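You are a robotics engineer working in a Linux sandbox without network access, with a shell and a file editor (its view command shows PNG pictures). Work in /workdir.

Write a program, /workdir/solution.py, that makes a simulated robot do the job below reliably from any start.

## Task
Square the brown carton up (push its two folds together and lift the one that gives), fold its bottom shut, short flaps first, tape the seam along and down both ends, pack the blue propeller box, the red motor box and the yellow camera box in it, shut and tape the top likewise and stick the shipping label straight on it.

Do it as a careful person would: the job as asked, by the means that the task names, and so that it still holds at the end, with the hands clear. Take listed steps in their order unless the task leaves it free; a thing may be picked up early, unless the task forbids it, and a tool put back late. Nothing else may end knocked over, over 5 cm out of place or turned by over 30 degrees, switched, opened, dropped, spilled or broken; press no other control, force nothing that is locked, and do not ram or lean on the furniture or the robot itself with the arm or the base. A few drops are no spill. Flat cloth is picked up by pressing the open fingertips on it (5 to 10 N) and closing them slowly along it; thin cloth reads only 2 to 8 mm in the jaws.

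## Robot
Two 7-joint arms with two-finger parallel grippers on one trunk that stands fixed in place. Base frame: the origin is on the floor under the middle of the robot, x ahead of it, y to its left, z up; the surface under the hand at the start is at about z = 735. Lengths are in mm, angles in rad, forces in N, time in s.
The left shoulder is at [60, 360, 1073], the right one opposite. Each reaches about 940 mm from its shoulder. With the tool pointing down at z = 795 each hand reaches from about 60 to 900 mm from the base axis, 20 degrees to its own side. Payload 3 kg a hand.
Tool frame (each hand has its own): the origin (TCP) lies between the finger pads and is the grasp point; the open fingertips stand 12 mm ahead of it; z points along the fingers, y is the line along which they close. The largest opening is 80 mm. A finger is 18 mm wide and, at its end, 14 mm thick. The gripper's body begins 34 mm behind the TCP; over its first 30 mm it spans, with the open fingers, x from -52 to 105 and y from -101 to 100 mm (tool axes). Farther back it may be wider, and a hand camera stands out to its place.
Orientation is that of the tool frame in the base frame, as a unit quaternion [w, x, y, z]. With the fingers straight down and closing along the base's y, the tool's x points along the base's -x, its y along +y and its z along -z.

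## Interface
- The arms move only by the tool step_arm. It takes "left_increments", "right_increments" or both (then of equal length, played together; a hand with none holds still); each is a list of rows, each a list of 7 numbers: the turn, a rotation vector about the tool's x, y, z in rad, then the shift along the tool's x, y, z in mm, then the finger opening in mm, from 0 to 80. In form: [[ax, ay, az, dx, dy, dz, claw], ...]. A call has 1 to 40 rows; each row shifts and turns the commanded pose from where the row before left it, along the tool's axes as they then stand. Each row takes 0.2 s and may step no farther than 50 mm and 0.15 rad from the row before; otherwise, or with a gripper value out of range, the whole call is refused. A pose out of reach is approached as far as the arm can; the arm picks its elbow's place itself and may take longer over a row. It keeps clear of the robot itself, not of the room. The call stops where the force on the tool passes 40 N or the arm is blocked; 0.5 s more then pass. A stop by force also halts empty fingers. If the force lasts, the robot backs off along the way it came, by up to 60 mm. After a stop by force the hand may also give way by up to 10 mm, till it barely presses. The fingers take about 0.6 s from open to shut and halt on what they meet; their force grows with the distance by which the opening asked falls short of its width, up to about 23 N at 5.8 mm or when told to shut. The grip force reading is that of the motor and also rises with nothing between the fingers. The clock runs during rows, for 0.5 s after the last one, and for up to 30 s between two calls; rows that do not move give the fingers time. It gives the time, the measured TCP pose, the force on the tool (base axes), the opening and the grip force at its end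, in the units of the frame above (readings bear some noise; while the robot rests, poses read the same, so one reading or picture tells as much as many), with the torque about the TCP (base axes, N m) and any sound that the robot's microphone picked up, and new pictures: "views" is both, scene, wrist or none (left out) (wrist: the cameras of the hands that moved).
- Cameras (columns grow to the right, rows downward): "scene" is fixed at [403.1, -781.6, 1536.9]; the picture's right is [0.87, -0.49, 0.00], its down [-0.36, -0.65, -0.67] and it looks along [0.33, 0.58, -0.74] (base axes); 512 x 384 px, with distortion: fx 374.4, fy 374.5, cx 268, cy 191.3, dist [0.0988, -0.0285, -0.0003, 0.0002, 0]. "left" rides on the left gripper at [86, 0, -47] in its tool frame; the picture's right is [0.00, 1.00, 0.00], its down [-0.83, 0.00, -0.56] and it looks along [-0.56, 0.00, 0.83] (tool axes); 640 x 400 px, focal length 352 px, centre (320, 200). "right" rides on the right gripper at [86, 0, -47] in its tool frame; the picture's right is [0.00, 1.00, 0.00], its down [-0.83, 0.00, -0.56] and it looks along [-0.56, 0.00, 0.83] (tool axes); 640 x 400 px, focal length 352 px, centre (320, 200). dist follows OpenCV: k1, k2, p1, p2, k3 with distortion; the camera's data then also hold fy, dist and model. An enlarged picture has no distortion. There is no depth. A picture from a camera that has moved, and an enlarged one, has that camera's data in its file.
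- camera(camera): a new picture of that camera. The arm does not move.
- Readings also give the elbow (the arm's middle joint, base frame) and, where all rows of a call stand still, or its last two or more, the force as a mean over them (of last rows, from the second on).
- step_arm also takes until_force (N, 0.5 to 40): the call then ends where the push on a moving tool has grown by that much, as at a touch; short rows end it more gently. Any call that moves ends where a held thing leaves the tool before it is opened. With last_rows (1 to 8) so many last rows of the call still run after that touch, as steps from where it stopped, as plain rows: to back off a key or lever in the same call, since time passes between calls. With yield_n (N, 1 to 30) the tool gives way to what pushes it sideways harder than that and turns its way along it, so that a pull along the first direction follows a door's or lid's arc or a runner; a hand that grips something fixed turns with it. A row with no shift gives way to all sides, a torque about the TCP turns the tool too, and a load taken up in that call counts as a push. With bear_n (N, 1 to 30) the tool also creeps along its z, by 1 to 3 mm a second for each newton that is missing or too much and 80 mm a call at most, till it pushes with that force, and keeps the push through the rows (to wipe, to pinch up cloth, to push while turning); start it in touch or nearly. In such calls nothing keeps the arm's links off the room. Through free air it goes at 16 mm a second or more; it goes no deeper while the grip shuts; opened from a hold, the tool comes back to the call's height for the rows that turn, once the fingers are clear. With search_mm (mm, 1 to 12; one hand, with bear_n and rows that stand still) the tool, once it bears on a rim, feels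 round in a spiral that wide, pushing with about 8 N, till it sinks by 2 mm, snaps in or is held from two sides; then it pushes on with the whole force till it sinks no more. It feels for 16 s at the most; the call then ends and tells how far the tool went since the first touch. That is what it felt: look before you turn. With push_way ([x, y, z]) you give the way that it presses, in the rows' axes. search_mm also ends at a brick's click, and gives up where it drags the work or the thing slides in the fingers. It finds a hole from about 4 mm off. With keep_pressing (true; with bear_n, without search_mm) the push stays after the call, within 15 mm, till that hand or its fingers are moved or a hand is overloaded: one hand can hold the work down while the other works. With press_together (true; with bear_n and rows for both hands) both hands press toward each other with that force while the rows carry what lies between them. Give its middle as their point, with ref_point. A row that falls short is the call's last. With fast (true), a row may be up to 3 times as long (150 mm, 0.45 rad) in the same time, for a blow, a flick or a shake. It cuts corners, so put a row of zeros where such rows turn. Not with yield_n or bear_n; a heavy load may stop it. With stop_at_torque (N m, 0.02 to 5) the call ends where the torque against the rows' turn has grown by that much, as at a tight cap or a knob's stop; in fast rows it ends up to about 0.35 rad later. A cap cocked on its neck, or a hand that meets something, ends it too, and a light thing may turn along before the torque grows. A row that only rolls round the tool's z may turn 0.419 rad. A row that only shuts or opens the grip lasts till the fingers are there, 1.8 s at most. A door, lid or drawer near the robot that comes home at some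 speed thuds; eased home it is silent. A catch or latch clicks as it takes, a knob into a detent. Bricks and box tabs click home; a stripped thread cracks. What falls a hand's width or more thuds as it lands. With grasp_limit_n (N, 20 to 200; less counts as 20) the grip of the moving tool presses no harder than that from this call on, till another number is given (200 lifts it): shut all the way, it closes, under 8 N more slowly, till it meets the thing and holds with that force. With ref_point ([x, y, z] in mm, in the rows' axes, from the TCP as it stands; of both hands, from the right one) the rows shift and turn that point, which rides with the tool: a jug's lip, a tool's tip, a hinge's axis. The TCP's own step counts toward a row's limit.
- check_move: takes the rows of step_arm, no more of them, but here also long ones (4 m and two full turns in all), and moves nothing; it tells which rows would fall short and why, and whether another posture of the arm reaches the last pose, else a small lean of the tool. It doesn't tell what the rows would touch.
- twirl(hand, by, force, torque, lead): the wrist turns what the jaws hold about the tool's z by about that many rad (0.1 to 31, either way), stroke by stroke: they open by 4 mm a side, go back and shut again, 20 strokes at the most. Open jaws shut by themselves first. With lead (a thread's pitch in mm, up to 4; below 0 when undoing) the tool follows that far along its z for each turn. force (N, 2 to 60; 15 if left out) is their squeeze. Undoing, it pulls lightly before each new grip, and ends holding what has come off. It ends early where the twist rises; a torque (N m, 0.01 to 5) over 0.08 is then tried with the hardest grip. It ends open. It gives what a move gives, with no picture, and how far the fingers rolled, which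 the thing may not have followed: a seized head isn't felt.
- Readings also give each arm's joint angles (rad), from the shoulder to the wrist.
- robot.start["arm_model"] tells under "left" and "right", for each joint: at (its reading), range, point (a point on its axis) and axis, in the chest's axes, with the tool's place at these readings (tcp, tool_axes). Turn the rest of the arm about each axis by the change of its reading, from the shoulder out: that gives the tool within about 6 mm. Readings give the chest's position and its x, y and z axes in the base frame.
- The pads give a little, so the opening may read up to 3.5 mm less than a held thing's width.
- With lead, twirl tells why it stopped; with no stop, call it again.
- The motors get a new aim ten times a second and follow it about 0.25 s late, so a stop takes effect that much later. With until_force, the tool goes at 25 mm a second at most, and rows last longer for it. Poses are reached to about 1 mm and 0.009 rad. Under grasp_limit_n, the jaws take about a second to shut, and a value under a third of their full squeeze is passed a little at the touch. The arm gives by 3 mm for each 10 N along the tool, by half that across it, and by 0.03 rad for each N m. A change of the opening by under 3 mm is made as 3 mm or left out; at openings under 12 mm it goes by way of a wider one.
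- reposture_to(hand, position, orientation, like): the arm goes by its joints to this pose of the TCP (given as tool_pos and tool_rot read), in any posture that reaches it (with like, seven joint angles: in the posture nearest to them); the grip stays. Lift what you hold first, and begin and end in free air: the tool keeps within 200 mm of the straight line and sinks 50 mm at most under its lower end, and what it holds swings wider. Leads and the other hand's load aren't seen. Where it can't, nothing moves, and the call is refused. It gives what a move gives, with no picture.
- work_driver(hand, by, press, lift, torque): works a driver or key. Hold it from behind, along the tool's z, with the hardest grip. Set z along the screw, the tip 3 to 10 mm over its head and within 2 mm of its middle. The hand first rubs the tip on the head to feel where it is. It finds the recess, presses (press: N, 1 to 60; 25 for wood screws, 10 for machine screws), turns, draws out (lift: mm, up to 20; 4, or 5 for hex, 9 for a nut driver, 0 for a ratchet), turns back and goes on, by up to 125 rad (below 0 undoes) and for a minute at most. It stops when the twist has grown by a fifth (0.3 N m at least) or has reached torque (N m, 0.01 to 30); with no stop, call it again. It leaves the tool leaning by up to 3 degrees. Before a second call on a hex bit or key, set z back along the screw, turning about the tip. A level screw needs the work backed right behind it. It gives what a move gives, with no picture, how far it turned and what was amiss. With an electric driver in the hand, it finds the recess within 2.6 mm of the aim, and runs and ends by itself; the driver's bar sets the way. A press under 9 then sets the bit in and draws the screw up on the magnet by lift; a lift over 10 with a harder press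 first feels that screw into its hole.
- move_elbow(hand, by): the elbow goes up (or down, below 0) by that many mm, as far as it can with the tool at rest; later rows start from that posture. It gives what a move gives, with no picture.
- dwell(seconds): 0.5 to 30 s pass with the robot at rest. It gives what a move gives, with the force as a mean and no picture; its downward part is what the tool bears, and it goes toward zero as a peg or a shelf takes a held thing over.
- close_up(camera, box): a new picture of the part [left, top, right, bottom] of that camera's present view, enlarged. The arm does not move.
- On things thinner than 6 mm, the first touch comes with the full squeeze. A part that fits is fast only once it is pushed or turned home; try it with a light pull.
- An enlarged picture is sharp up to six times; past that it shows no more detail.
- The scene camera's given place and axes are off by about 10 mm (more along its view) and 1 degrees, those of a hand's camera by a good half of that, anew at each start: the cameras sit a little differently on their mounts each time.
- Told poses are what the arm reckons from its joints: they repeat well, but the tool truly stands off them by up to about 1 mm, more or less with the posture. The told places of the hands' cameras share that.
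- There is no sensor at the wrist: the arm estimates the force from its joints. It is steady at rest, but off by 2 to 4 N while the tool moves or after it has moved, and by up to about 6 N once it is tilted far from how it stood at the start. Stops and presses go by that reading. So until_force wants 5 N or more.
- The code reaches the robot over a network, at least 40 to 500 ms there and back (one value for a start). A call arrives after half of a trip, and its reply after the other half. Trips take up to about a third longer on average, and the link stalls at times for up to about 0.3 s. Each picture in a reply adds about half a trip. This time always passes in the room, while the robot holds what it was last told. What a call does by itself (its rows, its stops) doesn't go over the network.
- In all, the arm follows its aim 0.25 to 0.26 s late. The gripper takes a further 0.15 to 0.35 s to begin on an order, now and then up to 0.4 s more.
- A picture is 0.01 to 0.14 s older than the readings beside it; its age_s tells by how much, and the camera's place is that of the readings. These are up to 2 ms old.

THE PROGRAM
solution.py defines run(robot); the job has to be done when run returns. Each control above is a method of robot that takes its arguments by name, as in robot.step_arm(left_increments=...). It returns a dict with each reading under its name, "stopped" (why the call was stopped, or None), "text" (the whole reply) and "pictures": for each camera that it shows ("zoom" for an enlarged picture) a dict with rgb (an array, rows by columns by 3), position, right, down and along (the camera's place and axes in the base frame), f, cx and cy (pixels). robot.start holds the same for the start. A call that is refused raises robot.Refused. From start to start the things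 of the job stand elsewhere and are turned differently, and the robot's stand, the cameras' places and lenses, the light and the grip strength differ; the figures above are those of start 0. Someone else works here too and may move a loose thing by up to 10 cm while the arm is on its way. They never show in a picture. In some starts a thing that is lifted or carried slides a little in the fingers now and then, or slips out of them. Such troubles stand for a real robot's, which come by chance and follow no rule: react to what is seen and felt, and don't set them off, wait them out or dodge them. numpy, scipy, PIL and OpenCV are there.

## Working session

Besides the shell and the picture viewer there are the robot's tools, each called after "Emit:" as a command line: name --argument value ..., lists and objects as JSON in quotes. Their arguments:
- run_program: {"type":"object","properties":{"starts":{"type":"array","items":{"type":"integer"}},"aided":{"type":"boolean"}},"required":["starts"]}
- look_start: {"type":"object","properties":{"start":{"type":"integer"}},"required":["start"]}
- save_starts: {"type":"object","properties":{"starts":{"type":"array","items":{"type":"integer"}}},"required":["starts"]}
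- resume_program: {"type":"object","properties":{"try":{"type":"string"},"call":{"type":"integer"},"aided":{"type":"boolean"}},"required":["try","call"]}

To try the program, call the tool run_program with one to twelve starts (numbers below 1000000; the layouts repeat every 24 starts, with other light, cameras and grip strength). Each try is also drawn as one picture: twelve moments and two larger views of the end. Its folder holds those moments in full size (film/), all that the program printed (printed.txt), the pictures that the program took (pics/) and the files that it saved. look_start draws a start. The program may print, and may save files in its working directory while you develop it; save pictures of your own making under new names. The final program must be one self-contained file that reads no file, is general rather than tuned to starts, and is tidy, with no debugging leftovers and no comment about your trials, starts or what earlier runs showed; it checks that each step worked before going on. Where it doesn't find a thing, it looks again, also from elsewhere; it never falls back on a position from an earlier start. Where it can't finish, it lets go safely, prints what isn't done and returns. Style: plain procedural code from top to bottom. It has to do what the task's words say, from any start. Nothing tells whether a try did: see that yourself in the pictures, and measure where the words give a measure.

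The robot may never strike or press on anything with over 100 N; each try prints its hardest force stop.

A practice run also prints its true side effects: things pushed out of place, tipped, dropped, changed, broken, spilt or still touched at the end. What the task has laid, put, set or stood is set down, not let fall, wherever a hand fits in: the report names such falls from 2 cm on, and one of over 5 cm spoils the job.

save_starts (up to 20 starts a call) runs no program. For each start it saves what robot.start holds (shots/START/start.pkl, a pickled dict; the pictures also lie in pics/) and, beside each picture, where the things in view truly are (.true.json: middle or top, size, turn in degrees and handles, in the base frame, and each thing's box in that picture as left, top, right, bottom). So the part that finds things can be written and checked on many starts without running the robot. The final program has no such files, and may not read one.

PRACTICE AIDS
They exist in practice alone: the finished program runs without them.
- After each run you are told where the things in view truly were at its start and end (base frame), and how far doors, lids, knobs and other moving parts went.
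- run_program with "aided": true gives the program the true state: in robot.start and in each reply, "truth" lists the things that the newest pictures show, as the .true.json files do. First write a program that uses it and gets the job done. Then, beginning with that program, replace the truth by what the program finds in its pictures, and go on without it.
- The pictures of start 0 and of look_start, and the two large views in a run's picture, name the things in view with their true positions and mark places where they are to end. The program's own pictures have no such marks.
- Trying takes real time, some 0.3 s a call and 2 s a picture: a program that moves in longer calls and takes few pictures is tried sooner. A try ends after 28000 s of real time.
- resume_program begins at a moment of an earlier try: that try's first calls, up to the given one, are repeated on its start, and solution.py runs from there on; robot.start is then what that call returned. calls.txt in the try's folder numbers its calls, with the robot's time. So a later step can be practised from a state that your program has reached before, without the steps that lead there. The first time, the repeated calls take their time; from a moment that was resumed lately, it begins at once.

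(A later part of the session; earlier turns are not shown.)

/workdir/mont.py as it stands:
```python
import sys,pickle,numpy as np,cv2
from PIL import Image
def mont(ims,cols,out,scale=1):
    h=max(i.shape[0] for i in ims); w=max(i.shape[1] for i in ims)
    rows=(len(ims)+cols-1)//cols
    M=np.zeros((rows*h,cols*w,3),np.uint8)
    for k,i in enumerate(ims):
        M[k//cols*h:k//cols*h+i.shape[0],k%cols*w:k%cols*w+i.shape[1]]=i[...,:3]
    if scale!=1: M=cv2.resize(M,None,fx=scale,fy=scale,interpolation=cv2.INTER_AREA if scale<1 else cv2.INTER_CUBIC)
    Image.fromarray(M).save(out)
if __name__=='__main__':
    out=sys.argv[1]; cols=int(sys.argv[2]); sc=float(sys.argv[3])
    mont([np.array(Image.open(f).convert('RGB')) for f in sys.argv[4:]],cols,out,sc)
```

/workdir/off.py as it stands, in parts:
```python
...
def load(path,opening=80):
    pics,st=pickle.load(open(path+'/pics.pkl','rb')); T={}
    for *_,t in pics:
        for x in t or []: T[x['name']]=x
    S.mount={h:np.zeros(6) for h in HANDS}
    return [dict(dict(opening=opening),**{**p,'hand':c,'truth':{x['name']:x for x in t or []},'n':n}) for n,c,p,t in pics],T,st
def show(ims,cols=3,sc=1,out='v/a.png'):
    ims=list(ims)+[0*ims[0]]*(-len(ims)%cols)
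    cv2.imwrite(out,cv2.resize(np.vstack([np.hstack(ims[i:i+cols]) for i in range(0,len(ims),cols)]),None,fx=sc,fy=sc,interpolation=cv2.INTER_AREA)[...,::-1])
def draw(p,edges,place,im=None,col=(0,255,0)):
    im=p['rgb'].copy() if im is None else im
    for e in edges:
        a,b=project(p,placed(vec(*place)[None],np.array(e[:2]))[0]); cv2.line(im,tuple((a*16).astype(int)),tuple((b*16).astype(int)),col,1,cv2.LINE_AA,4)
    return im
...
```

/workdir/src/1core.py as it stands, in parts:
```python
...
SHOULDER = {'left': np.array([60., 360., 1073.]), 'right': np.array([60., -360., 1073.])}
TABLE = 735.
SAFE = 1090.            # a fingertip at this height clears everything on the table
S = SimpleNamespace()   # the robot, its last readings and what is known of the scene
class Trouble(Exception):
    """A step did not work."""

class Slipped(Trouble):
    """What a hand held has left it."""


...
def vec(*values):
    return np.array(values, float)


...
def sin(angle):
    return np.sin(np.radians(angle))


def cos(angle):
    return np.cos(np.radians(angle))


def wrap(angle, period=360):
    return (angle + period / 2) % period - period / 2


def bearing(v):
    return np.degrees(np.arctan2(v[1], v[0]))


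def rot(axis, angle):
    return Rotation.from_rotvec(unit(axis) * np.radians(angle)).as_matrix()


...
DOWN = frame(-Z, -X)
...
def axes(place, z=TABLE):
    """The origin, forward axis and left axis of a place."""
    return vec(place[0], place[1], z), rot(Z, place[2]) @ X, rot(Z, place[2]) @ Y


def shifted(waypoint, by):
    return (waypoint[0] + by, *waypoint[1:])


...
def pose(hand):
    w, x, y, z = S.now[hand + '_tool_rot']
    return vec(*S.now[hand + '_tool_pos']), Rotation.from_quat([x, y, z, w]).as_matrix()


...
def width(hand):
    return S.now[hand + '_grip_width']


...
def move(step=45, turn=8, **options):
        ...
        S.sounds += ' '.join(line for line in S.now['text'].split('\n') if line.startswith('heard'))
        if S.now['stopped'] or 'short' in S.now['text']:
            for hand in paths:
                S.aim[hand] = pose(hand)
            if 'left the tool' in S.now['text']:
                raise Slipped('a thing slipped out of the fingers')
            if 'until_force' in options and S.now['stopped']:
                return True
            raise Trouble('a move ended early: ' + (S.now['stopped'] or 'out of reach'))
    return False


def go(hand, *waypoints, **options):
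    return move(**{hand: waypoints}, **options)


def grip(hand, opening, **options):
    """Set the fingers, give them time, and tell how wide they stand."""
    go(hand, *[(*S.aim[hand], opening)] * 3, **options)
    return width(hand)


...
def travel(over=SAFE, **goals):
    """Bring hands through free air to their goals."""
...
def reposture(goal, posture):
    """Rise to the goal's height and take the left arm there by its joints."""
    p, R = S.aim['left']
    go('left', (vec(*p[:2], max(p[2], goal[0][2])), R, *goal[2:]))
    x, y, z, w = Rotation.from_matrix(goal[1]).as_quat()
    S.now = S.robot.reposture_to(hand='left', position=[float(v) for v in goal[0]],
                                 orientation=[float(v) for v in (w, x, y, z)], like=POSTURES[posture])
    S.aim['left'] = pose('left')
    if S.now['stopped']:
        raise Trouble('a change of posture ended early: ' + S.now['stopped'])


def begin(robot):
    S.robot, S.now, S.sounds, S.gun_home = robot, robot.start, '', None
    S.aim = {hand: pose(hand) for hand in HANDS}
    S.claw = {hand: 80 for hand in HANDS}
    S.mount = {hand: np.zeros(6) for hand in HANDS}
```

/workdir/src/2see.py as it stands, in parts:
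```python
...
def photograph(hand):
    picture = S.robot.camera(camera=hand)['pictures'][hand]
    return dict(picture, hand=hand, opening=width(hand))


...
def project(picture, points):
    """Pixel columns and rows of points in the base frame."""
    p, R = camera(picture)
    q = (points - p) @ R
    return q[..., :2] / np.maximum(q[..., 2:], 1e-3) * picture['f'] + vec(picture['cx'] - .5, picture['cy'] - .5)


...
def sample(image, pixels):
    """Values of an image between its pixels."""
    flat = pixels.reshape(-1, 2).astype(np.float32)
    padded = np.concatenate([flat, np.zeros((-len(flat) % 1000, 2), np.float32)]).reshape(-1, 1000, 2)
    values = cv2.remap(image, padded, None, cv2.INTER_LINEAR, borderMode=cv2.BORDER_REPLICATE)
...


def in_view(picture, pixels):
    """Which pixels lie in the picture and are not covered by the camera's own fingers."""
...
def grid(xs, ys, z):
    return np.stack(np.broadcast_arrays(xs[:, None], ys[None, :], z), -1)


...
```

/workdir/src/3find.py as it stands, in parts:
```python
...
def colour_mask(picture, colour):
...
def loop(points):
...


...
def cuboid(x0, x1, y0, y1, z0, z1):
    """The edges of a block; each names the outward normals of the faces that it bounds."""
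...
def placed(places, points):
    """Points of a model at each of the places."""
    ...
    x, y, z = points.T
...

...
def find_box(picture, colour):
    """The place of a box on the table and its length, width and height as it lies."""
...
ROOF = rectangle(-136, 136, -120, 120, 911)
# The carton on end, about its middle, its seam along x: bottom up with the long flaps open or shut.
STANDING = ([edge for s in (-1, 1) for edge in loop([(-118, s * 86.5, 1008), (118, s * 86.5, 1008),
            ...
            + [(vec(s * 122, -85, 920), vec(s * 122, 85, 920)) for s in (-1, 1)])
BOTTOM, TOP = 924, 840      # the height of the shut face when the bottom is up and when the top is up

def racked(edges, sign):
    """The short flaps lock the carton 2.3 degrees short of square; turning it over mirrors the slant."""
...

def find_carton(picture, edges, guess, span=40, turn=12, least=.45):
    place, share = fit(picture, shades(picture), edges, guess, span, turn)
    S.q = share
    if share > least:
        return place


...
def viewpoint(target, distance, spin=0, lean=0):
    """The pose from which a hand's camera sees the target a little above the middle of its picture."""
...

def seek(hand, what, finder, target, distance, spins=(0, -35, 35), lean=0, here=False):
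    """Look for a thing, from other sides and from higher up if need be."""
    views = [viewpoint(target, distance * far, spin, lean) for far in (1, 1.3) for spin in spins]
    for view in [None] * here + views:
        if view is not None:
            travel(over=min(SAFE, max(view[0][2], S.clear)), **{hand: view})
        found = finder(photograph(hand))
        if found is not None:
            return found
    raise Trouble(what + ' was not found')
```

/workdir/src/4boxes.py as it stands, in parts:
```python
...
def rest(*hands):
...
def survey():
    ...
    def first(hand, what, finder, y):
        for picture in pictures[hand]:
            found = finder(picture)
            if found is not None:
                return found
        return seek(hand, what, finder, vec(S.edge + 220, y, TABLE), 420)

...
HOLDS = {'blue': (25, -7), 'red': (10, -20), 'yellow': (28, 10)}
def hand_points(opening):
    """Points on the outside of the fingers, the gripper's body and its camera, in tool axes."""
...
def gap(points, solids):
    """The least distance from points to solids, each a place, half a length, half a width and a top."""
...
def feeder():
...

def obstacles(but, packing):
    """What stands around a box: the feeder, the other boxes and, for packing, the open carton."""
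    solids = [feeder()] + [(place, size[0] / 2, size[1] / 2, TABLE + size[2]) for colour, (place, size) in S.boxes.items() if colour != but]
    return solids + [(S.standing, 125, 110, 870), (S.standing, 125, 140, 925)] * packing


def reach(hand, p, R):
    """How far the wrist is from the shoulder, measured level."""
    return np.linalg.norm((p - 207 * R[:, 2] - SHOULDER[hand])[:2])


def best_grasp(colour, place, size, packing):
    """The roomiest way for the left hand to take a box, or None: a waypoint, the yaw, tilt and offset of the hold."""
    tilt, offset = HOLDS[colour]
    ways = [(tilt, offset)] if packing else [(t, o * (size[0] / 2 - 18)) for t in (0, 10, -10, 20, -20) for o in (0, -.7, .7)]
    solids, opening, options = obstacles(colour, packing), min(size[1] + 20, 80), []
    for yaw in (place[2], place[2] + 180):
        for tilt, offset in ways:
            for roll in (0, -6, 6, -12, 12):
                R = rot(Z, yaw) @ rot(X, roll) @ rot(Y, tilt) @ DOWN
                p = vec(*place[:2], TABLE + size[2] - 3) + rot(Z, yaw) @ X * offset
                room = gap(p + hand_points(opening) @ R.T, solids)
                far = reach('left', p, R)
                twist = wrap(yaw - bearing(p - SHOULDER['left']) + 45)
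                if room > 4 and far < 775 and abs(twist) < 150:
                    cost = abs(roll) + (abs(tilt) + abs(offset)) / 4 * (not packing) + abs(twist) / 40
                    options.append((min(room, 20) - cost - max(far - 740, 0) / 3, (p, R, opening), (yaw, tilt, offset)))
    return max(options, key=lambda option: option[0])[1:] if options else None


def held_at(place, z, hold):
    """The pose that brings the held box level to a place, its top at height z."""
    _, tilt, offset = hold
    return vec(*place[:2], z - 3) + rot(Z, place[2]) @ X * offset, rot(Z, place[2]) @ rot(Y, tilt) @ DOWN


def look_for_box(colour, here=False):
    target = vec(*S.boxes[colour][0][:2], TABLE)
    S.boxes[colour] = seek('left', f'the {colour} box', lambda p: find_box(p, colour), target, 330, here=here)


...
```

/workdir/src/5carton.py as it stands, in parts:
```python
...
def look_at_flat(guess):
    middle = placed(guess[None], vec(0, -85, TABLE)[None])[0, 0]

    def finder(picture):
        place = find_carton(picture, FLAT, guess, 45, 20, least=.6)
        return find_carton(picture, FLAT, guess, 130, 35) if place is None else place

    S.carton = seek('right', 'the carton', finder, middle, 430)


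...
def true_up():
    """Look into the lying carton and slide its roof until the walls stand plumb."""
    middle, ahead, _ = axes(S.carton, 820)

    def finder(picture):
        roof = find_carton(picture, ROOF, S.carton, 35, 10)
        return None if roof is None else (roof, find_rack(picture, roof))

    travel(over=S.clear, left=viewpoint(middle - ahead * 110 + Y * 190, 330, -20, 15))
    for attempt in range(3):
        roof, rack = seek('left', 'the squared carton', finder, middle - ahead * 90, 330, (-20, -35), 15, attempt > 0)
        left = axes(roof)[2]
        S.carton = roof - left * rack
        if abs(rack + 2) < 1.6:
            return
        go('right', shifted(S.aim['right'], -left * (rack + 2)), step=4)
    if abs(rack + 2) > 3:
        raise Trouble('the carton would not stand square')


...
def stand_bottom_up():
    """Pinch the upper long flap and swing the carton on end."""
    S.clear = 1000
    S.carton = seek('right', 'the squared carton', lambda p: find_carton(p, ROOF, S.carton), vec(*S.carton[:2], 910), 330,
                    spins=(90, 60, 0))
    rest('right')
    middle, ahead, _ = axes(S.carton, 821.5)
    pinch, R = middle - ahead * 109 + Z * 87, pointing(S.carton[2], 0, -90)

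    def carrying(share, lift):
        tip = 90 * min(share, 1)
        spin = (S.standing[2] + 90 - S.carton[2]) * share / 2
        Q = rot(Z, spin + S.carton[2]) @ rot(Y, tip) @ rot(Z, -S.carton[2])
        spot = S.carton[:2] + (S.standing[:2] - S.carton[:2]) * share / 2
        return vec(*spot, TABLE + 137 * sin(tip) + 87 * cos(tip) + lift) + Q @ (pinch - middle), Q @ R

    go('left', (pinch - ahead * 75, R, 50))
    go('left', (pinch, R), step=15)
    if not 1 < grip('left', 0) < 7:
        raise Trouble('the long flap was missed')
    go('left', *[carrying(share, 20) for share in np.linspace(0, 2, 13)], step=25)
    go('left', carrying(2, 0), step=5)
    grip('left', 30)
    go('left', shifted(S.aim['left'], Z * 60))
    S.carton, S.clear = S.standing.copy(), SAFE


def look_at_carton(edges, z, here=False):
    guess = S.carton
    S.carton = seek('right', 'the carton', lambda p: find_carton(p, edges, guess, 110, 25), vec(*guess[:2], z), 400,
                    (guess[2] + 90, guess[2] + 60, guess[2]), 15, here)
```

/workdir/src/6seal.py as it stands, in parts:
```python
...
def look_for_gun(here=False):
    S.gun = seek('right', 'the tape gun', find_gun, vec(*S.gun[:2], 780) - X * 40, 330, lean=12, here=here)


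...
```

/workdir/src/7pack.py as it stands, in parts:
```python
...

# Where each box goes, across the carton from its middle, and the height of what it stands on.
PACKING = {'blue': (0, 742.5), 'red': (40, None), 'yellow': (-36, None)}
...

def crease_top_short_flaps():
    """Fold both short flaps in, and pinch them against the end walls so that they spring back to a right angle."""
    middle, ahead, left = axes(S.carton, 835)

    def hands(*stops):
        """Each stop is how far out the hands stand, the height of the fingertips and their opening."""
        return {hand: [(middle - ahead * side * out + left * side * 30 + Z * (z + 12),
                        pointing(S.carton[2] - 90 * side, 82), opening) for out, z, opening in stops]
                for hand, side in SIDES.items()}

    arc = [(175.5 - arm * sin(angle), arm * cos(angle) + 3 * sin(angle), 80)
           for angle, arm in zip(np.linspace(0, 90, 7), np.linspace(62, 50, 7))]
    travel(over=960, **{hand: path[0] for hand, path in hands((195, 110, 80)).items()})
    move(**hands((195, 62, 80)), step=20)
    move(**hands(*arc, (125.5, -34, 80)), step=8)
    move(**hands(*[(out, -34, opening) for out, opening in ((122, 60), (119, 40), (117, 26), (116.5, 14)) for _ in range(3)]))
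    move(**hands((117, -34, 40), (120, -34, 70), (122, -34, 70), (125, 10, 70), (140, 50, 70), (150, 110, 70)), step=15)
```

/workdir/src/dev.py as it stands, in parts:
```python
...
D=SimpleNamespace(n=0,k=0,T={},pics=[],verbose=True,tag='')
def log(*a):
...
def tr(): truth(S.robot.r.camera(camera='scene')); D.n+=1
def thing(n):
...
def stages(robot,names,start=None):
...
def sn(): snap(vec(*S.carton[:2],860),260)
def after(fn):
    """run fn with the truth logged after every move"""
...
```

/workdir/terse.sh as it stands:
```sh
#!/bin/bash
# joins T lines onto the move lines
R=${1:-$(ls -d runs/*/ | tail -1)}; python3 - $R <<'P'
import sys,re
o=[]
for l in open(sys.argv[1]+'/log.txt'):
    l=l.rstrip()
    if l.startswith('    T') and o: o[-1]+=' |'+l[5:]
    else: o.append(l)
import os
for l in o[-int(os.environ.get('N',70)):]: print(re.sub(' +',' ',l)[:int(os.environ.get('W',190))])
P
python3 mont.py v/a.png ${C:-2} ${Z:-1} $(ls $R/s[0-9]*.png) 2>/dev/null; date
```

Emit:
resume_program --try "063_start19" --call 165 --aided true

```text
start 19: the program ran to its end; ended at 526 s after 56 calls; force stops 0; side effects: order props was dropped, not set down; blue propeller box was let fall 13 cm into its place; picture: runs/068_start19/film.png
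truly, at the start (base frame, mm): brown carton middle [684.0, -137.0, 737.0], turned -121.0 degrees; blue propeller box middle [490.0, 69.0, 750.0], turned 89.0 degrees; brown carton inside top [646.0, -114.0, 823.0], turned -121.0 degrees; red motor box middle [598.0, 295.0, 752.0], turned -165.0 degrees; yellow camera box middle [572.0, 103.0, 752.0], turned -160.0 degrees; shipping label middle [752.0, 120.0, 810.0], turned -97.0 degrees; brown carton back bottom flap middle [515.0, -233.0, 747.0], turned to 0.0 degrees (shut 90.0, open 0.0); brown carton right bottom flap middle [500.0, -265.0, 740.0], turned to -0.0 degrees (shut 90.0, open 0.0); brown carton back wall middle [596.0, -282.0, 747.0], turned to 178.0 degrees (shut 90.0, open 0.0); label feeder middle [778.0, 117.0, 772.0], turned -97.0 degrees; brown carton right wall middle [577.0, -312.0, 740.0], turned to 2.0 degrees (shut 90.0, open 0.0); brown carton front bottom flap middle [604.0, -88.0, 737.0], turned to 0.0 degrees (shut 90.0, open 0.0); brown carton left bottom flap middle [625.0, -60.0, 744.0], turned to 0.0 degrees (shut 90.0, open 0.0); brown carton left wall middle [702.0, -107.0, 744.0], turned to 2.0 degrees (shut 90.0, open 0.0); brown carton back top flap middle [676.0, -331.0, 747.0], turned to 0.0 degrees (shut 90.0, open 0.0); brown carton right top flap middle [654.0, -359.0, 740.0], turned to -0.0 degrees (shut 90.0, open 0.0)
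truly, at the end (base frame, mm): brown carton middle [637.0, -209.0, 787.0], turned -156.0 degrees; blue propeller box middle [595.0, 402.0, 750.0], turned -159.0 degrees; red motor box middle [598.0, 295.0, 752.0], turned -165.0 degrees; yellow camera box middle [729.0, 266.0, 752.0], turned -180.0 degrees; shipping label middle [752.0, 120.0, 810.0], turned -97.0 degrees; brown carton right top flap middle [487.0, -181.0, 877.0], turned to -0.0 degrees (shut 90.0, open 0.0); brown carton front top flap middle [647.0, -231.0, 874.0], turned to -34.4 degrees (shut 90.0, open 0.0); label feeder middle [778.0, 117.0, 772.0], turned -97.0 degrees; red tape gun middle [671.0, -485.0, 764.0], turned 7.0 degrees; brown carton right wall middle [487.0, -181.0, 787.0], turned to 87.7 degrees (shut 90.0, open 0.0); brown carton back top flap middle [549.0, -31.0, 874.0], turned to -34.6 degrees (shut 90.0, open 0.0)
truly, parts that move: brown carton back bottom flap turns from 90 (shut) to 0 (open) degrees: 0 at the start, 0 to 90.3 on the way, 90.1 at the end; brown carton right bottom flap turns from 90 (shut) to 0 (open) degrees: -0 at the start, -0 to 90 on the way, 89.9 at the end; brown carton back wall turns from 90 (shut) to 0 (open) degrees: 178 at the start, 92.3 to 178 on the way, 92.3 at the end; brown carton right wall turns from 90 (shut) to 0 (open) degrees: 2 at the start, 2 to 87.7 on the way, 87.7 at the end; brown carton front bottom flap turns from 90 (shut) to 0 (open) degrees: 0 at the start, 0 to 90.2 on the way, 90.1 at the end; brown carton left bottom flap turns from 90 (shut) to 0 (open) degrees: 0 at the start, 0 to 90.1 on the way, 89.9 at the end; brown carton left wall turns from 90 (shut) to 0 (open) degrees: 2 at the start, 2 to 87.7 on the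 way, 87.7 at the end; brown carton back top flap turns from 90 (shut) to 0 (open) degrees: 0 at the start, -68.9 to 0.8 on the way, -34.6 at the end
```

```bash
cd /workdir && N=110 C=2 Z=.8 W=170 ./terse.sh
```

```text
#166 r(655,-283,1044) e(0,-1,1) F(-1,-1,-2) g80 | (624,-213,871,24,90) bbF=90 fbF=90 lbF=90 lW=88 rbF=90
#168 r(654,-282,1043) e(-1,0,0) F(-1,-1,-2) g80 |
#170 r(654,-282,1043) e(0,0,0) F(-1,-1,0) g80 |
#172 l(532,-13,1080) e(0,0,0) F(1,1,2) g80 |
#174 l(488,104,1080) e(-44,117,0) F(0,0,0) g80
#175 l(533,2,1023) e(1,0,0) F(0,1,1) g80 r(648,-268,1023) e(0,0,0) F(0,-1,0) g80 |
#177 l(548,-30,854) e(2,0,0) F(0,1,1) g80 r(635,-235,854) e(0,1,0) F(0,-1,1) g80 |
#179 l(552,-39,854) e(0,5,0) F(-6,12,2) g80 r(631,-228,854) e(3,-7,0) F(6,-12,-1) g80 | (623,-214,872,23,90)
#181 l(552,-40,915) e(-1,5,-3) F(-5,14,0) g80 r(631,-228,918) e(3,-7,0) F(5,-14,-2) g80 | (623,-214,936,23,91)
#183 l(558,-37,916) e(0,5,-2) F(-6,13,0) g80 r(640,-225,918) e(3,-7,1) F(7,-15,-2) g80 | (636,-210,894,-156,91)
#185 l(559,-37,824) e(0,5,-1) F(-6,13,0) g80 r(641,-225,826) e(4,-7,1) F(6,-12,0) g80 | (637,-210,801,-156,91)
#187 l(555,-30,810) e(2,-1,0) F(0,2,1) g80 r(643,-231,811) e(0,0,1) F(1,0,0) g80 | (636,-208,787,-156,90)
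#189 l(533,18,964) e(1,0,1) F(0,1,0) g80 r(664,-278,963) e(0,0,0) F(-1,-1,1) g80 |
 snap s01 | |
 carton est [ 598. -130. 24.] q0.79 true front ([636.0, -208.0, 787.0], -156.0) back [560.0, -52.0, 787.0]
== flip call 192 t=461
#193 l(574,-73,967) e(1,0,0) F(0,1,1) g0 r(624,-188,967) e(1,-1,0) F(0,0,0) g0 | rbF=90
#195 l(536,12,881) e(2,0,2) F(1,-1,5) g0 r(662,-272,880) e(1,0,1) F(-2,2,6) g0 | (637,-209,787,-156,90) btF=-69 ftF=-69
#197 l(558,-35,985) e(1,0,0) F(1,2,0) g0 r(640,-224,984) e(1,0,0) F(1,0,0) g0 | btF=-35 ftF=-34
#199 r(418,-479,1088) e(-2,1,-2) F(3,1,0) g80 | rbF=90
#201 r(420,-480,1090) e(0,0,0) F(2,1,0) g80 |
#203 l(557,-35,1041) e(1,1,1) F(1,1,1) g80 |
#205 l(509,71,1040) e(-47,107,0) F(1,0,0) g80
 snap s02 | |
 carton est [ 598. -130. 24.] q0.79 true front ([637.0, -209.0, 787.0], -156.0) back [559.0, -53.0, 787.0]
== spread call 207 t=488
#213 l(570,404,893) e(-1,0,1) F(0,0,1) g60 j7!-0.01
#215 l(572,403,809) e(0,1,2) F(-1,-2,1) g60
#216 l(572,401,807) e(0,-1,0) F(-1,-1,0) g60
#217 l(572,402,762) e(0,-1,0) F(0,-1,1) g60
#218 l(572,401,762) e(0,-1,0) F(0,-1,1) g39
#219 l(572,401,791) e(0,-1,-1) F(0,-1,0) g39
#220 l(573,395,984) e(-28,531,65) F(0,-1,1) g0 j7!0.10 stopped in row 6 (left hand): the held thing left the tool; the commanded pose is now the
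FAIL Slipped('a thing slipped out of the fingers') [('packs', 1292), ('pack', 1134), ('travel', 187), ('move', 138)]
 q [-0.71 -0.11 0.69 2.58 0.39 0.23 -3.54] [ 0.38 -0.66 -0.62 2.53 -0.39 1.2 0.01]
 snap s03 |
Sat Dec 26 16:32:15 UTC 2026
```

```bash
cd /workdir && python3 - <<'E'
s=open('src/3find.py').read()
a=s.index("# The carton on end, about its middle"); b=s.index("BOTTOM, TOP =")
s=s[:a]+s[b:]
s=s.replace('''def find_carton(''','''def standing_edges(hinge, spread, sign):
    """The carton on end with its upper long flaps open, spread outward by an angle; if spread, its short flaps stand too."""
    out, up = 86.5 + 86 * sin(spread), hinge + 86 * cos(spread)
    edges = cuboid(-123, 123, -88, 88, TABLE, hinge - 2)[4:]
    for s in (-1, 1):
        edges += loop([(-118, s * 86.5, hinge), (-118, s * out, up), (118, s * out, up), (118, s * 86.5, hinge)])[:3]
        if spread:
            edges += loop([(s * 121.5, -83, hinge), (s * 121.5, -83, 921), (s * 121.5, 83, 921), (s * 121.5, 83, hinge)])[:3]
        else:
            edges += [(vec(s * 122, -85, hinge - 2), vec(s * 122, 85, hinge - 2))]
    return racked(edges, sign)


OPEN = standing_edges(839, 35, -1)


def find_carton(''',1)
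open('src/3find.py','w').write(s)
E
cat > t.py <<'E'
exec(open('off.py').read())
P,T,st=load('runs/068_start19'); P=[p for p in P if p['hand']=='right']; S.mount=st['mount']
ims=[]
for p in P[:2]:
    for g in (vec(598,-130,24),vec(660,-80,10)):
        t=time.time(); f=find_carton(p,OPEN,g,110,25); print(f,S.q,time.time()-t)
    ims.append(draw(p,OPEN,f))
show(ims,2,1)
E
python3 t.py
```

```text
[ 596.77 -130.86   23.61] 0.9186046511627907 1.4429163932800293
[ 596.77 -130.95   23.61] 0.9302325581395349 1.3605902194976807
[ 597.14 -133.07   23.84] 0.6363636363636364 1.4164440631866455
[ 597.14 -133.16   23.77] 0.6363636363636364 1.531529426574707
```

View /workdir/v/a.png

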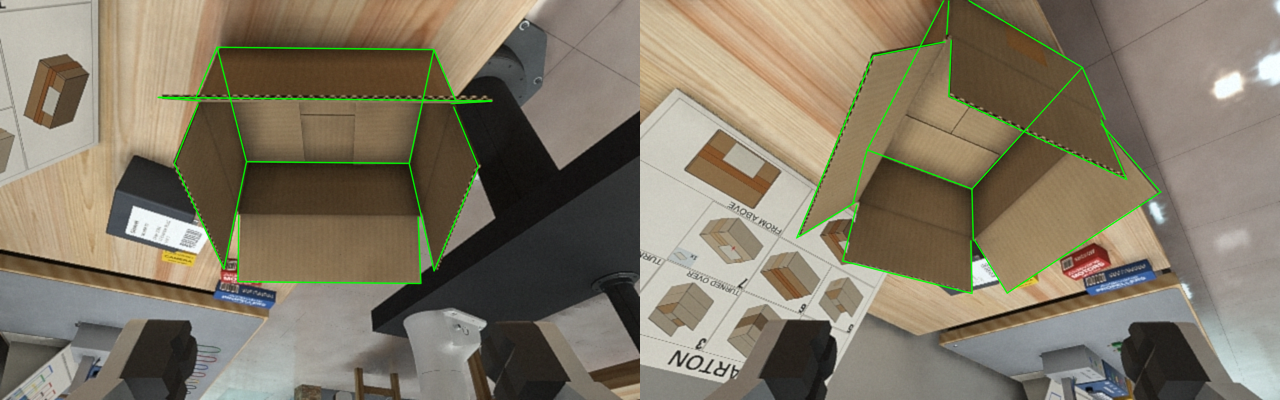

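```bash
cd /workdir && python3 - <<'E'
s=open('src/4boxes.py').read()
a=s.index('def obstacles(')
s=s[:a]+'''def obstacles(but, packing):
    """What stands around a box: the feeder, the other boxes and, at packing time, the open carton."""
    solids = [feeder()] + [(place, size[0] / 2, size[1] / 2, TABLE + size[2])
                           for colour, (place, size) in S.boxes.items() if colour != but]
    if S.erect or packing:
        carton = S.carton if S.erect else S.standing
        solids += [(carton, 125, 110, 870), (carton, 125, 140, 925)]
    return solids


def reach(hand, p, R):
    """How far the wrist is from the shoulder, measured level."""
    return np.linalg.norm((p - 207 * R[:, 2] - SHOULDER[hand])[:2])


def best_grasp(colour, place, size, packing):
    """The roomiest way for the left hand to take a box, or None: a waypoint, and the yaw, tilt and offset of the hold."""
    ways = [HOLDS[colour]] if packing else [(tilt, share * (size[0] / 2 - 18))
                                            for tilt in (0, 10, -10, 20, -20) for share in (0, -.7, .7)]
    solids, opening, options = obstacles(colour, packing), min(size[1] + 20, 80), []
    for yaw in (place[2], place[2] + 180):
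        for tilt, offset in ways:
            for roll in (0, -6, 6, -12, 12):
                R = rot(Z, yaw) @ rot(X, roll) @ rot(Y, tilt) @ DOWN
                p = vec(*place[:2], TABLE + size[2] - 3) + rot(Z, yaw) @ X * offset
                room = gap(p + hand_points(opening) @ R.T, solids)
                far = reach('left', p, R)
                twist = wrap(yaw - bearing(p - SHOULDER['left']) + 45)
                if room > 4 and far < 775 and abs(twist) < 135:
                    cost = abs(roll) + (abs(tilt) + abs(offset)) / 4 * (not packing) + abs(twist) / 20
                    options.append((min(room, 14) - cost - max(far - 740, 0) / 3, (p, R, opening), (yaw, tilt, offset)))
    return max(options, key=lambda option: option[0])[1:] if options else None


def held_at(place, z, hold):
    """The pose that brings the held box level to a place, its top at height z."""
    _, tilt, offset = hold
    return vec(*place[:2], z - 3) + rot(Z, place[2]) @ X * offset, rot(Z, place[2]) @ rot(Y, tilt) @ DOWN


def look_for_box(colour, here=False):
    """Look where the box was last, and then over the rest of the table."""
    last = vec(*S.boxes[colour][0][:2], TABLE)
    views = [viewpoint(last, 330), viewpoint(last, 430, -35), viewpoint(last, 430, 35)]
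    views += [viewpoint(vec(S.edge + 130, y, TABLE), 460, spin) for y, spin in ((220, 0), (60, -90), (-80, -45))]
    S.boxes[colour] = seek('left', f'the {colour} box', lambda p: find_box(p, colour), views, here)


def take_box(colour, packing):
    """Pick a box up with the left hand and tell how it is held; None if there is no way to take it so."""
    for attempt in range(6):
        place, size = S.boxes[colour]
        grasp = best_grasp(colour, place, size, packing)
        if grasp is None:
            return None
        travel(over=S.clear, left=shifted(grasp[0], Z * 130))
        look_for_box(colour, here=True)
        if np.linalg.norm(S.boxes[colour][0][:2] - place[:2]) > 15:
            continue
        grasp = best_grasp(colour, *S.boxes[colour], packing)
        if grasp is None:
            return None
        travel(over=S.aim['left'][0][2], left=shifted(grasp[0], Z * 45))
        if not go('left', grasp[0], step=12, until_force=12) and holds(grip('left', 0), colour):
            go('left', shifted(S.aim['left'], Z * 30), step=15)
            if holds(width('left'), colour):
                return grasp[1]
        let_go(colour)
    raise Trouble(f'the {colour} box could not be picked up')


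def holds(opening, colour):
    return abs(opening + 1 - S.boxes[colour][1][1]) < 5


def let_go(colour):
    grip('left', min(S.boxes[colour][1][1] + 14, 80))
    go('left', shifted(S.aim['left'], Z * 30), step=12)
    go('left', shifted(S.aim['left'], Z * 60))


def find_fallen(colour):
    """Find a box again that has slipped out of the fingers."""
    S.boxes[colour] = (vec(*pose('left')[0][:2], 0), S.boxes[colour][1])
    grip('left', 80)
    look_for_box(colour)


def outline(place, size):
    points = grid(np.linspace(-.5, .5, 7) * size[0], np.linspace(-.5, .5, 3) * size[1], TABLE)
    return placed(place[None], points.reshape(-1, 3))[0]


def out_of_the_way(colour, place, size):
    clear = S.erect or outline(place, size)[:, 1].min() > S.parking
    return clear and best_grasp(colour, place, size, True) is not None


def parking_spot(colour):
    place, size = S.boxes[colour]
    spots = []
    for x in np.arange(S.edge + 40, S.edge + 300, 15):
        for y in np.arange(S.parking + 25, S.end - 30, 15):
            for yaw in (0, -90):
                points = outline(vec(x, y, yaw), size)
                room = min(gap(points, obstacles(colour, False)) - 40, points[:, 0].min() - S.edge - 12,
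                           S.end - 12 - points[:, 1].max())
                if room > 0:
                    distance = np.linalg.norm(vec(x, y) - place[:2])
                    spots.append((min(room, 10) + min(y, 260) / 8 - distance / 40, vec(x, y, yaw)))
    for _, spot in sorted(spots, key=lambda s: -s[0]):
        if out_of_the_way(colour, spot, size):
            return spot
    raise Trouble(f'there is no room to put the {colour} box aside')


def put_aside(colour):
    """Move a box to where it is clear of the work and easy to take."""
    for attempt in range(5):
        if out_of_the_way(colour, *S.boxes[colour]):
            return
        try:
            hold = take_box(colour, False)
            if hold is None:
                raise Trouble(f'the {colour} box is out of reach')
            spot, size = parking_spot(colour), S.boxes[colour][1]
            goal = held_at(spot, TABLE + size[2], hold)
            travel(over=S.clear - 40, left=shifted(goal, Z * 20))
            go('left', shifted(goal, Z * .5), step=8, until_force=12)
        except Slipped:
            find_fallen(colour)
            continue
        S.boxes[colour] = (spot, size)
        let_go(colour)
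        look_for_box(colour, here=True)
    raise Trouble(f'the {colour} box could not be put aside')


def clear_the_table():
    rest('right')
    for colour in sorted(S.boxes, key=lambda c: -S.boxes[c][0][1]):
        put_aside(colour)
'''
s=s.replace("return seek(hand, what, finder, vec(S.edge + 220, y, TABLE), 420)","return seek(hand, what, finder, around(vec(S.edge + 220, y, TABLE), 420))")
open('src/4boxes.py','w').write(s)

s=open('src/3find.py').read()
a=s.index('def seek(')
s=s[:a]+'''def around(target, distance, spins=(0, -35, 35), lean=0):
    """Viewpoints on a target from several sides, and then from higher up."""
    return [viewpoint(target, distance * far, spin, lean) for far in (1, 1.3) for spin in spins]


def seek(hand, what, finder, views, here=False):
    """Look for a thing from one viewpoint after another, if so asked beginning where the hand is."""
    for view in [None] * here + views:
        if view is not None:
            try:
                travel(over=min(SAFE, max(view[0][2], S.clear)), **{hand: view})
            except OutOfReach:
                pass
        found = finder(photograph(hand))
        if found is not None:
            return found
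    raise Trouble(what + ' was not found')
'''
open('src/3find.py','w').write(s)

s=open('src/1core.py').read()
s=s.replace('''class Slipped(Trouble):''','''class OutOfReach(Trouble):
    """An arm could not follow its path."""


class Slipped(Trouble):''')
s=s.replace("""            raise Trouble('a move ended early: ' + (S.now['stopped'] or 'out of reach'))""","""            if S.now['stopped']:
                raise Trouble('a move was stopped: ' + S.now['stopped'])
            raise OutOfReach('a pose is out of reach')""")
s=s.replace("S.robot, S.now, S.sounds, S.gun_home = robot, robot.start, '', None","S.robot, S.now, S.sounds, S.gun_home, S.erect = robot, robot.start, '', None, False")
open('src/1core.py','w').write(s)

s=open('src/5carton.py').read()
s=s.replace("seek('right', 'the carton', finder, middle, 430)","seek('right', 'the carton', finder, around(middle, 430))")
s=s.replace("seek('left', 'the squared carton', finder, middle - ahead * 90, 330, (-20, -35), 15, attempt > 0)","seek('left', 'the squared carton', finder, around(middle - ahead * 90, 330, (-20, -35), 15), attempt > 0)")
s=s.replace("""lambda p: find_carton(p, ROOF, S.carton), vec(*S.carton[:2], 910), 330,
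                    spins=(90, 60, 0))""","""lambda p: find_carton(p, ROOF, S.carton),
                    around(vec(*S.carton[:2], 910), 330, (90, 60, 0)))""")
s=s.replace("""    S.carton = seek('right', 'the carton', lambda p: find_carton(p, edges, guess, 110, 25), vec(*guess[:2], z), 400,
                    (guess[2] + 90, guess[2] + 60, guess[2]), 15, here)""","""    views = around(vec(*guess[:2], z), 400, guess[2] + vec(90, 60, 0), 15)
    S.carton = seek('right', 'the carton', lambda p: find_carton(p, edges, guess, 110, 25), views, here)""")
s=s.replace("S.carton, S.clear = S.standing.copy(), SAFE","S.carton, S.clear, S.erect = S.standing.copy(), SAFE, True")
open('src/5carton.py','w').write(s)
s=open('src/6seal.py').read()
s=s.replace("seek('right', 'the tape gun', find_gun, vec(*S.gun[:2], 780) - X * 40, 330, lean=12, here=here)","seek('right', 'the tape gun', find_gun, around(vec(*S.gun[:2], 780) - X * 40, 330, lean=12), here)")
open('src/6seal.py','w').write(s)

s=open('src/7pack.py').read()
a=s.index('# Where each box goes'); b=s.index('def crease_top_short_flaps')
s=s[:a]+'''# How far to the left of the seam each box goes. The blue one lies across the floor and the others lie on it,
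# so that all of them are clear of the short flaps' sweep.
PACKING = {'blue': 0, 'red': 40, 'yellow': -36}


def shows_inside(picture, colour, z):
    """Whether a box's colour shows within the carton's walls."""
    points = placed(S.carton[None], grid(np.arange(-110, 110, 3.), np.arange(-80, 80, 3.), z).reshape(-1, 3))[0]
    pixels = project(picture, points)
    seen = sample(colour_mask(picture, colour), pixels) * in_view(picture, pixels)
    S.q = seen.sum() * 9
    return seen.sum() * 9 > 400


def lower_in(colour, hold, top):
    """Set the held box down in the carton, its top at this height; False if something is in its way."""
    middle, _, left = axes(S.carton)
    goal = held_at(vec(*(middle + left * PACKING[colour])[:2], S.carton[2] + 90), top, hold)
    travel(over=S.clear, left=(vec(*goal[0][:2], 965), goal[1]))
    blocked = go('left', shifted(goal, -Z), step=8, until_force=12) and pose('left')[0][2] > goal[0][2] + 12
    if not blocked:
        let_go(colour)
    go('left', (vec(*goal[0][:2], S.clear), goal[1]), step=25)
    return not blocked


def pack(colour, floor):
    """Put a box into the carton, on top of what reaches up to this floor, and tell how high it stands."""
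    for attempt in range(5):
        put_aside(colour)
        try:
            hold = take_box(colour, True)
            if hold is None:
                continue
            top = floor + S.boxes[colour][1][2]
            for _ in range(3):
                look_at_carton(OPEN, TOP)
                rest('right')
                if lower_in(colour, hold, top):
                    break
                travel(over=S.clear, left=(vec(*S.boxes[colour][0][:2], S.clear), S.aim['left'][1]))
            else:
                raise Trouble(f'the {colour} box does not go into the carton')
        except Slipped:
            top = floor
        travel(over=S.clear, left=viewpoint(vec(*S.carton[:2], TOP), 250, S.carton[2] - 45, 15))
        if shows_inside(photograph('left'), colour, floor + 30):
            del S.boxes[colour]
            return top
        look_for_box(colour)
    raise Trouble(f'the {colour} box could not be packed')


def pack_boxes():
    floor = pack('blue', 738.5)
    pack('red', floor)
    pack('yellow', floor)


'''+s[b:]
open('src/7pack.py','w').write(s)
E
./build.sh dev <<'E'
def fix(): S.erect=True; S.parking=123
def packs():
    global shows_inside
    old=shows_inside
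    def f(p,c,z):
        r=old(p,c,z); log('inside',c,r,S.q,S.carton); tr(); thing([k for k in D.T if k.startswith(c) and 'box' in k][0]); return r
    shows_inside=f
    pack_boxes(); sn()
def tops(): look_at_carton(OPEN,TOP); after(crease_top_short_flaps); sn()
def run(robot): stages(robot,[fix,'packs','tops'],'/workdir/runs/068_start19/mark_spread.pkl')
E
```

```text
(no output)
```

Emit:
resume_program --try "068_start19" --call 207 --aided true

```text
start 19: the program ran to its end; ended at 685 s after 54 calls; force stops 0; side effects: order props is still touched; picture: runs/069_start19/film.png
truly, at the start (base frame, mm): brown carton middle [684.0, -137.0, 737.0], turned -121.0 degrees; blue propeller box middle [490.0, 69.0, 750.0], turned 89.0 degrees; brown carton inside top [646.0, -114.0, 823.0], turned -121.0 degrees; red motor box middle [598.0, 295.0, 752.0], turned -165.0 degrees; yellow camera box middle [572.0, 103.0, 752.0], turned -160.0 degrees; shipping label middle [752.0, 120.0, 810.0], turned -97.0 degrees; brown carton back bottom flap middle [515.0, -233.0, 747.0], turned to 0.0 degrees (shut 90.0, open 0.0); brown carton right bottom flap middle [500.0, -265.0, 740.0], turned to -0.0 degrees (shut 90.0, open 0.0); brown carton back wall middle [596.0, -282.0, 747.0], turned to 178.0 degrees (shut 90.0, open 0.0); label feeder middle [778.0, 117.0, 772.0], turned -97.0 degrees; brown carton right wall middle [577.0, -312.0, 740.0], turned to 2.0 degrees (shut 90.0, open 0.0); brown carton front bottom flap middle [604.0, -88.0, 737.0], turned to 0.0 degrees (shut 90.0, open 0.0); brown carton left bottom flap middle [625.0, -60.0, 744.0], turned to 0.0 degrees (shut 90.0, open 0.0); brown carton left wall middle [702.0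, -107.0, 744.0], turned to 2.0 degrees (shut 90.0, open 0.0); brown carton back top flap middle [676.0, -331.0, 747.0], turned to 0.0 degrees (shut 90.0, open 0.0); brown carton right top flap middle [654.0, -359.0, 740.0], turned to -0.0 degrees (shut 90.0, open 0.0)
truly, at the end (base frame, mm): brown carton middle [677.0, -227.0, 787.0], turned -149.0 degrees; blue propeller box middle [557.0, 410.0, 973.0], turned -61.0 degrees; red motor box middle [598.0, 295.0, 752.0], turned -165.0 degrees; brown carton right top flap middle [525.0, -217.0, 877.0], turned to -0.0 degrees (shut 90.0, open 0.0); brown carton right wall middle [525.0, -216.0, 787.0], turned to 87.7 degrees (shut 90.0, open 0.0); brown carton front top flap middle [690.0, -247.0, 874.0], turned to -33.8 degrees (shut 90.0, open 0.0); label feeder middle [778.0, 117.0, 772.0], turned -97.0 degrees; red tape gun middle [671.0, -485.0, 764.0], turned 7.0 degrees
truly, parts that move: brown carton back bottom flap turns from 90 (shut) to 0 (open) degrees: 0 at the start, 0 to 90.3 on the way, 90.1 at the end; brown carton right bottom flap turns from 90 (shut) to 0 (open) degrees: -0 at the start, -0 to 90 on the way, 89.8 at the end; brown carton back wall turns from 90 (shut) to 0 (open) degrees: 178 at the start, 92.3 to 178 on the way, 92.3 at the end; brown carton right wall turns from 90 (shut) to 0 (open) degrees: 2 at the start, 2 to 87.7 on the way, 87.7 at the end; brown carton front bottom flap turns from 90 (shut) to 0 (open) degrees: 0 at the start, 0 to 90.2 on the way, 90.1 at the end; brown carton left bottom flap turns from 90 (shut) to 0 (open) degrees: 0 at the start, 0 to 90.1 on the way, 89.8 at the end; brown carton left wall turns from 90 (shut) to 0 (open) degrees: 2 at the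 start, 2 to 87.7 on the way, 87.7 at the end; brown carton back top flap turns from 90 (shut) to 0 (open) degrees: 0 at the start, -68.9 to 0.8 on the way, -34.6 at the end
```

```bash
cd /workdir && N=130 C=2 Z=.8 W=150 ./terse.sh
```

```text
#208 l(557,404,893) e(0,0,1) F(1,0,1) g60
#210 l(556,404,809) e(0,1,2) F(1,1,1) g60
#211 l(555,403,807) e(0,0,0) F(2,1,0) g60
#212 l(555,403,762) e(0,0,0) F(1,1,1) g60
#213 l(555,403,762) e(0,0,0) F(1,1,1) g39
#214 l(556,403,792) e(0,-1,0) F(2,1,1) g29 stopped in row 2 (left hand): the held thing left the tool; the commanded pose is now the
#215 l(522,-102,996) e(-2,0,0) F(1,-1,1) g80
#216 l(524,-101,995) e(0,1,-1) F(0,-1,1) g80
inside blue False 0 [ 598. -130. 24.] | (637,-209,787,-156,90) bbF=90 btF=-35 fbF=90 ftF=-34 lbF=90 lW=88 rbF=90
 blue propeller box {'centre': [561.0, 403.0, 750.0], 'yaw': 178.0, 'tilt': 0}
#219 l(488,405,974) e(1,1,-1) F(1,0,2) g80
#220 l(488,403,975) e(1,0,0) F(1,0,2) g80
#222 l(553,403,892) e(0,0,0) F(2,1,0) g60
#224 l(554,404,808) e(1,0,1) F(2,2,2) g60
#225 l(553,405,762) e(0,0,0) F(2,2,1) g60
#226 l(553,405,762) e(0,0,0) F(1,2,0) g39
#227 l(553,404,792) e(0,0,0) F(2,2,-1) g39
#228 r(672,-298,1104) e(0,0,1) F(-1,1,1) g80
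#230 r(420,-480,1090) e(0,0,0) F(3,0,1) g80
#231 l(600,-139,963) e(0,-1,-2) F(1,2,1) g39
#232 l(600,-138,965) e(0,0,0) F(0,2,1) g39
#233 l(601,-140,783) e(1,-2,18) F(4,-6,-2) g39 stopped in row 26 (left hand): the force on the tool changed by as much as was asked; the the left wris
#234 l(598,-131,984) e(-2,7,-1) F(2,1,0) g39 the left wrist leant on something, up to 9 N
#235 l(565,290,979) e(5,-114,-6) F(0,0,0) g39
#236 l(556,410,976) e(-4,6,-9) F(2,0,0) g39
#237 l(560,404,985) e(0,0,0) F(1,1,-1) g39
#238 r(671,-299,1104) e(-1,1,2) F(0,1,0) g80
#239 r(672,-300,1103) e(1,0,0) F(0,1,0) g80
#241 r(420,-480,1089) e(0,0,-1) F(2,1,2) g80
#242 l(604,-73,984) e(-3,73,19) F(0,0,1) g39
#243 l(611,-147,964) e(4,0,-1) F(0,1,0) g39
#244 l(607,-146,964) e(1,0,-1) F(1,0,0) g39
#245 l(608,-146,781) e(1,0,17) F(2,0,1) g39 stopped in row 25 (left hand): the force on the tool changed by as much as was asked; the the left forearm
#246 l(606,-144,985) e(-1,3,0) F(2,1,0) g39
#247 l(570,305,982) e(10,-99,-2) F(0,2,0) g39
#248 l(562,408,981) e(2,4,-4) F(1,0,0) g39
#249 l(560,404,985) e(0,0,0) F(1,0,0) g39
#250 r(680,-306,1102) e(-1,1,0) F(1,1,1) g80
#252 r(420,-480,1089) e(0,0,-1) F(2,0,3) g80
#253 l(615,-77,987) e(-6,74,22) F(0,0,2) g39
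#254 l(623,-151,967) e(3,0,2) F(0,1,1) g39
#255 l(621,-152,964) e(0,0,-1) F(1,2,1) g39
#256 l(621,-153,789) e(1,-2,24) F(2,-1,1) g39 stopped in row 25 (left hand): the force on the tool changed by as much as was asked; the the left forea
#257 l(621,-151,984) e(1,0,-1) F(2,0,1) g39 the left wrist leant on something, up to 4 N hardest press of base, trunk or arm so far: 33 N
#258 l(576,256,984) e(16,-148,-1) F(1,1,0) g39 hardest press of base, trunk or arm so far: 33 N
#259 l(560,404,983) e(-1,0,-2) F(0,1,1) g39 hardest press of base, trunk or arm so far: 33 N
#260 l(561,404,985) e(0,0,0) F(0,1,2) g39 hardest press of base, trunk or arm so far: 33 N
FAIL Trouble('the blue box does not go into the carton') [('packs', 1366), ('pack_boxes', 1216), ('pack', 1204)]
 q [-0.42 -0.06 0.24 2.42 0.66 0.74 1.41] [ 0.43 -0.68 -0.65 2.53 -0.43 1.22 0.04]
 snap s01 | (677,-227,787,-149,90)
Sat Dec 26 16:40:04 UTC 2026
```

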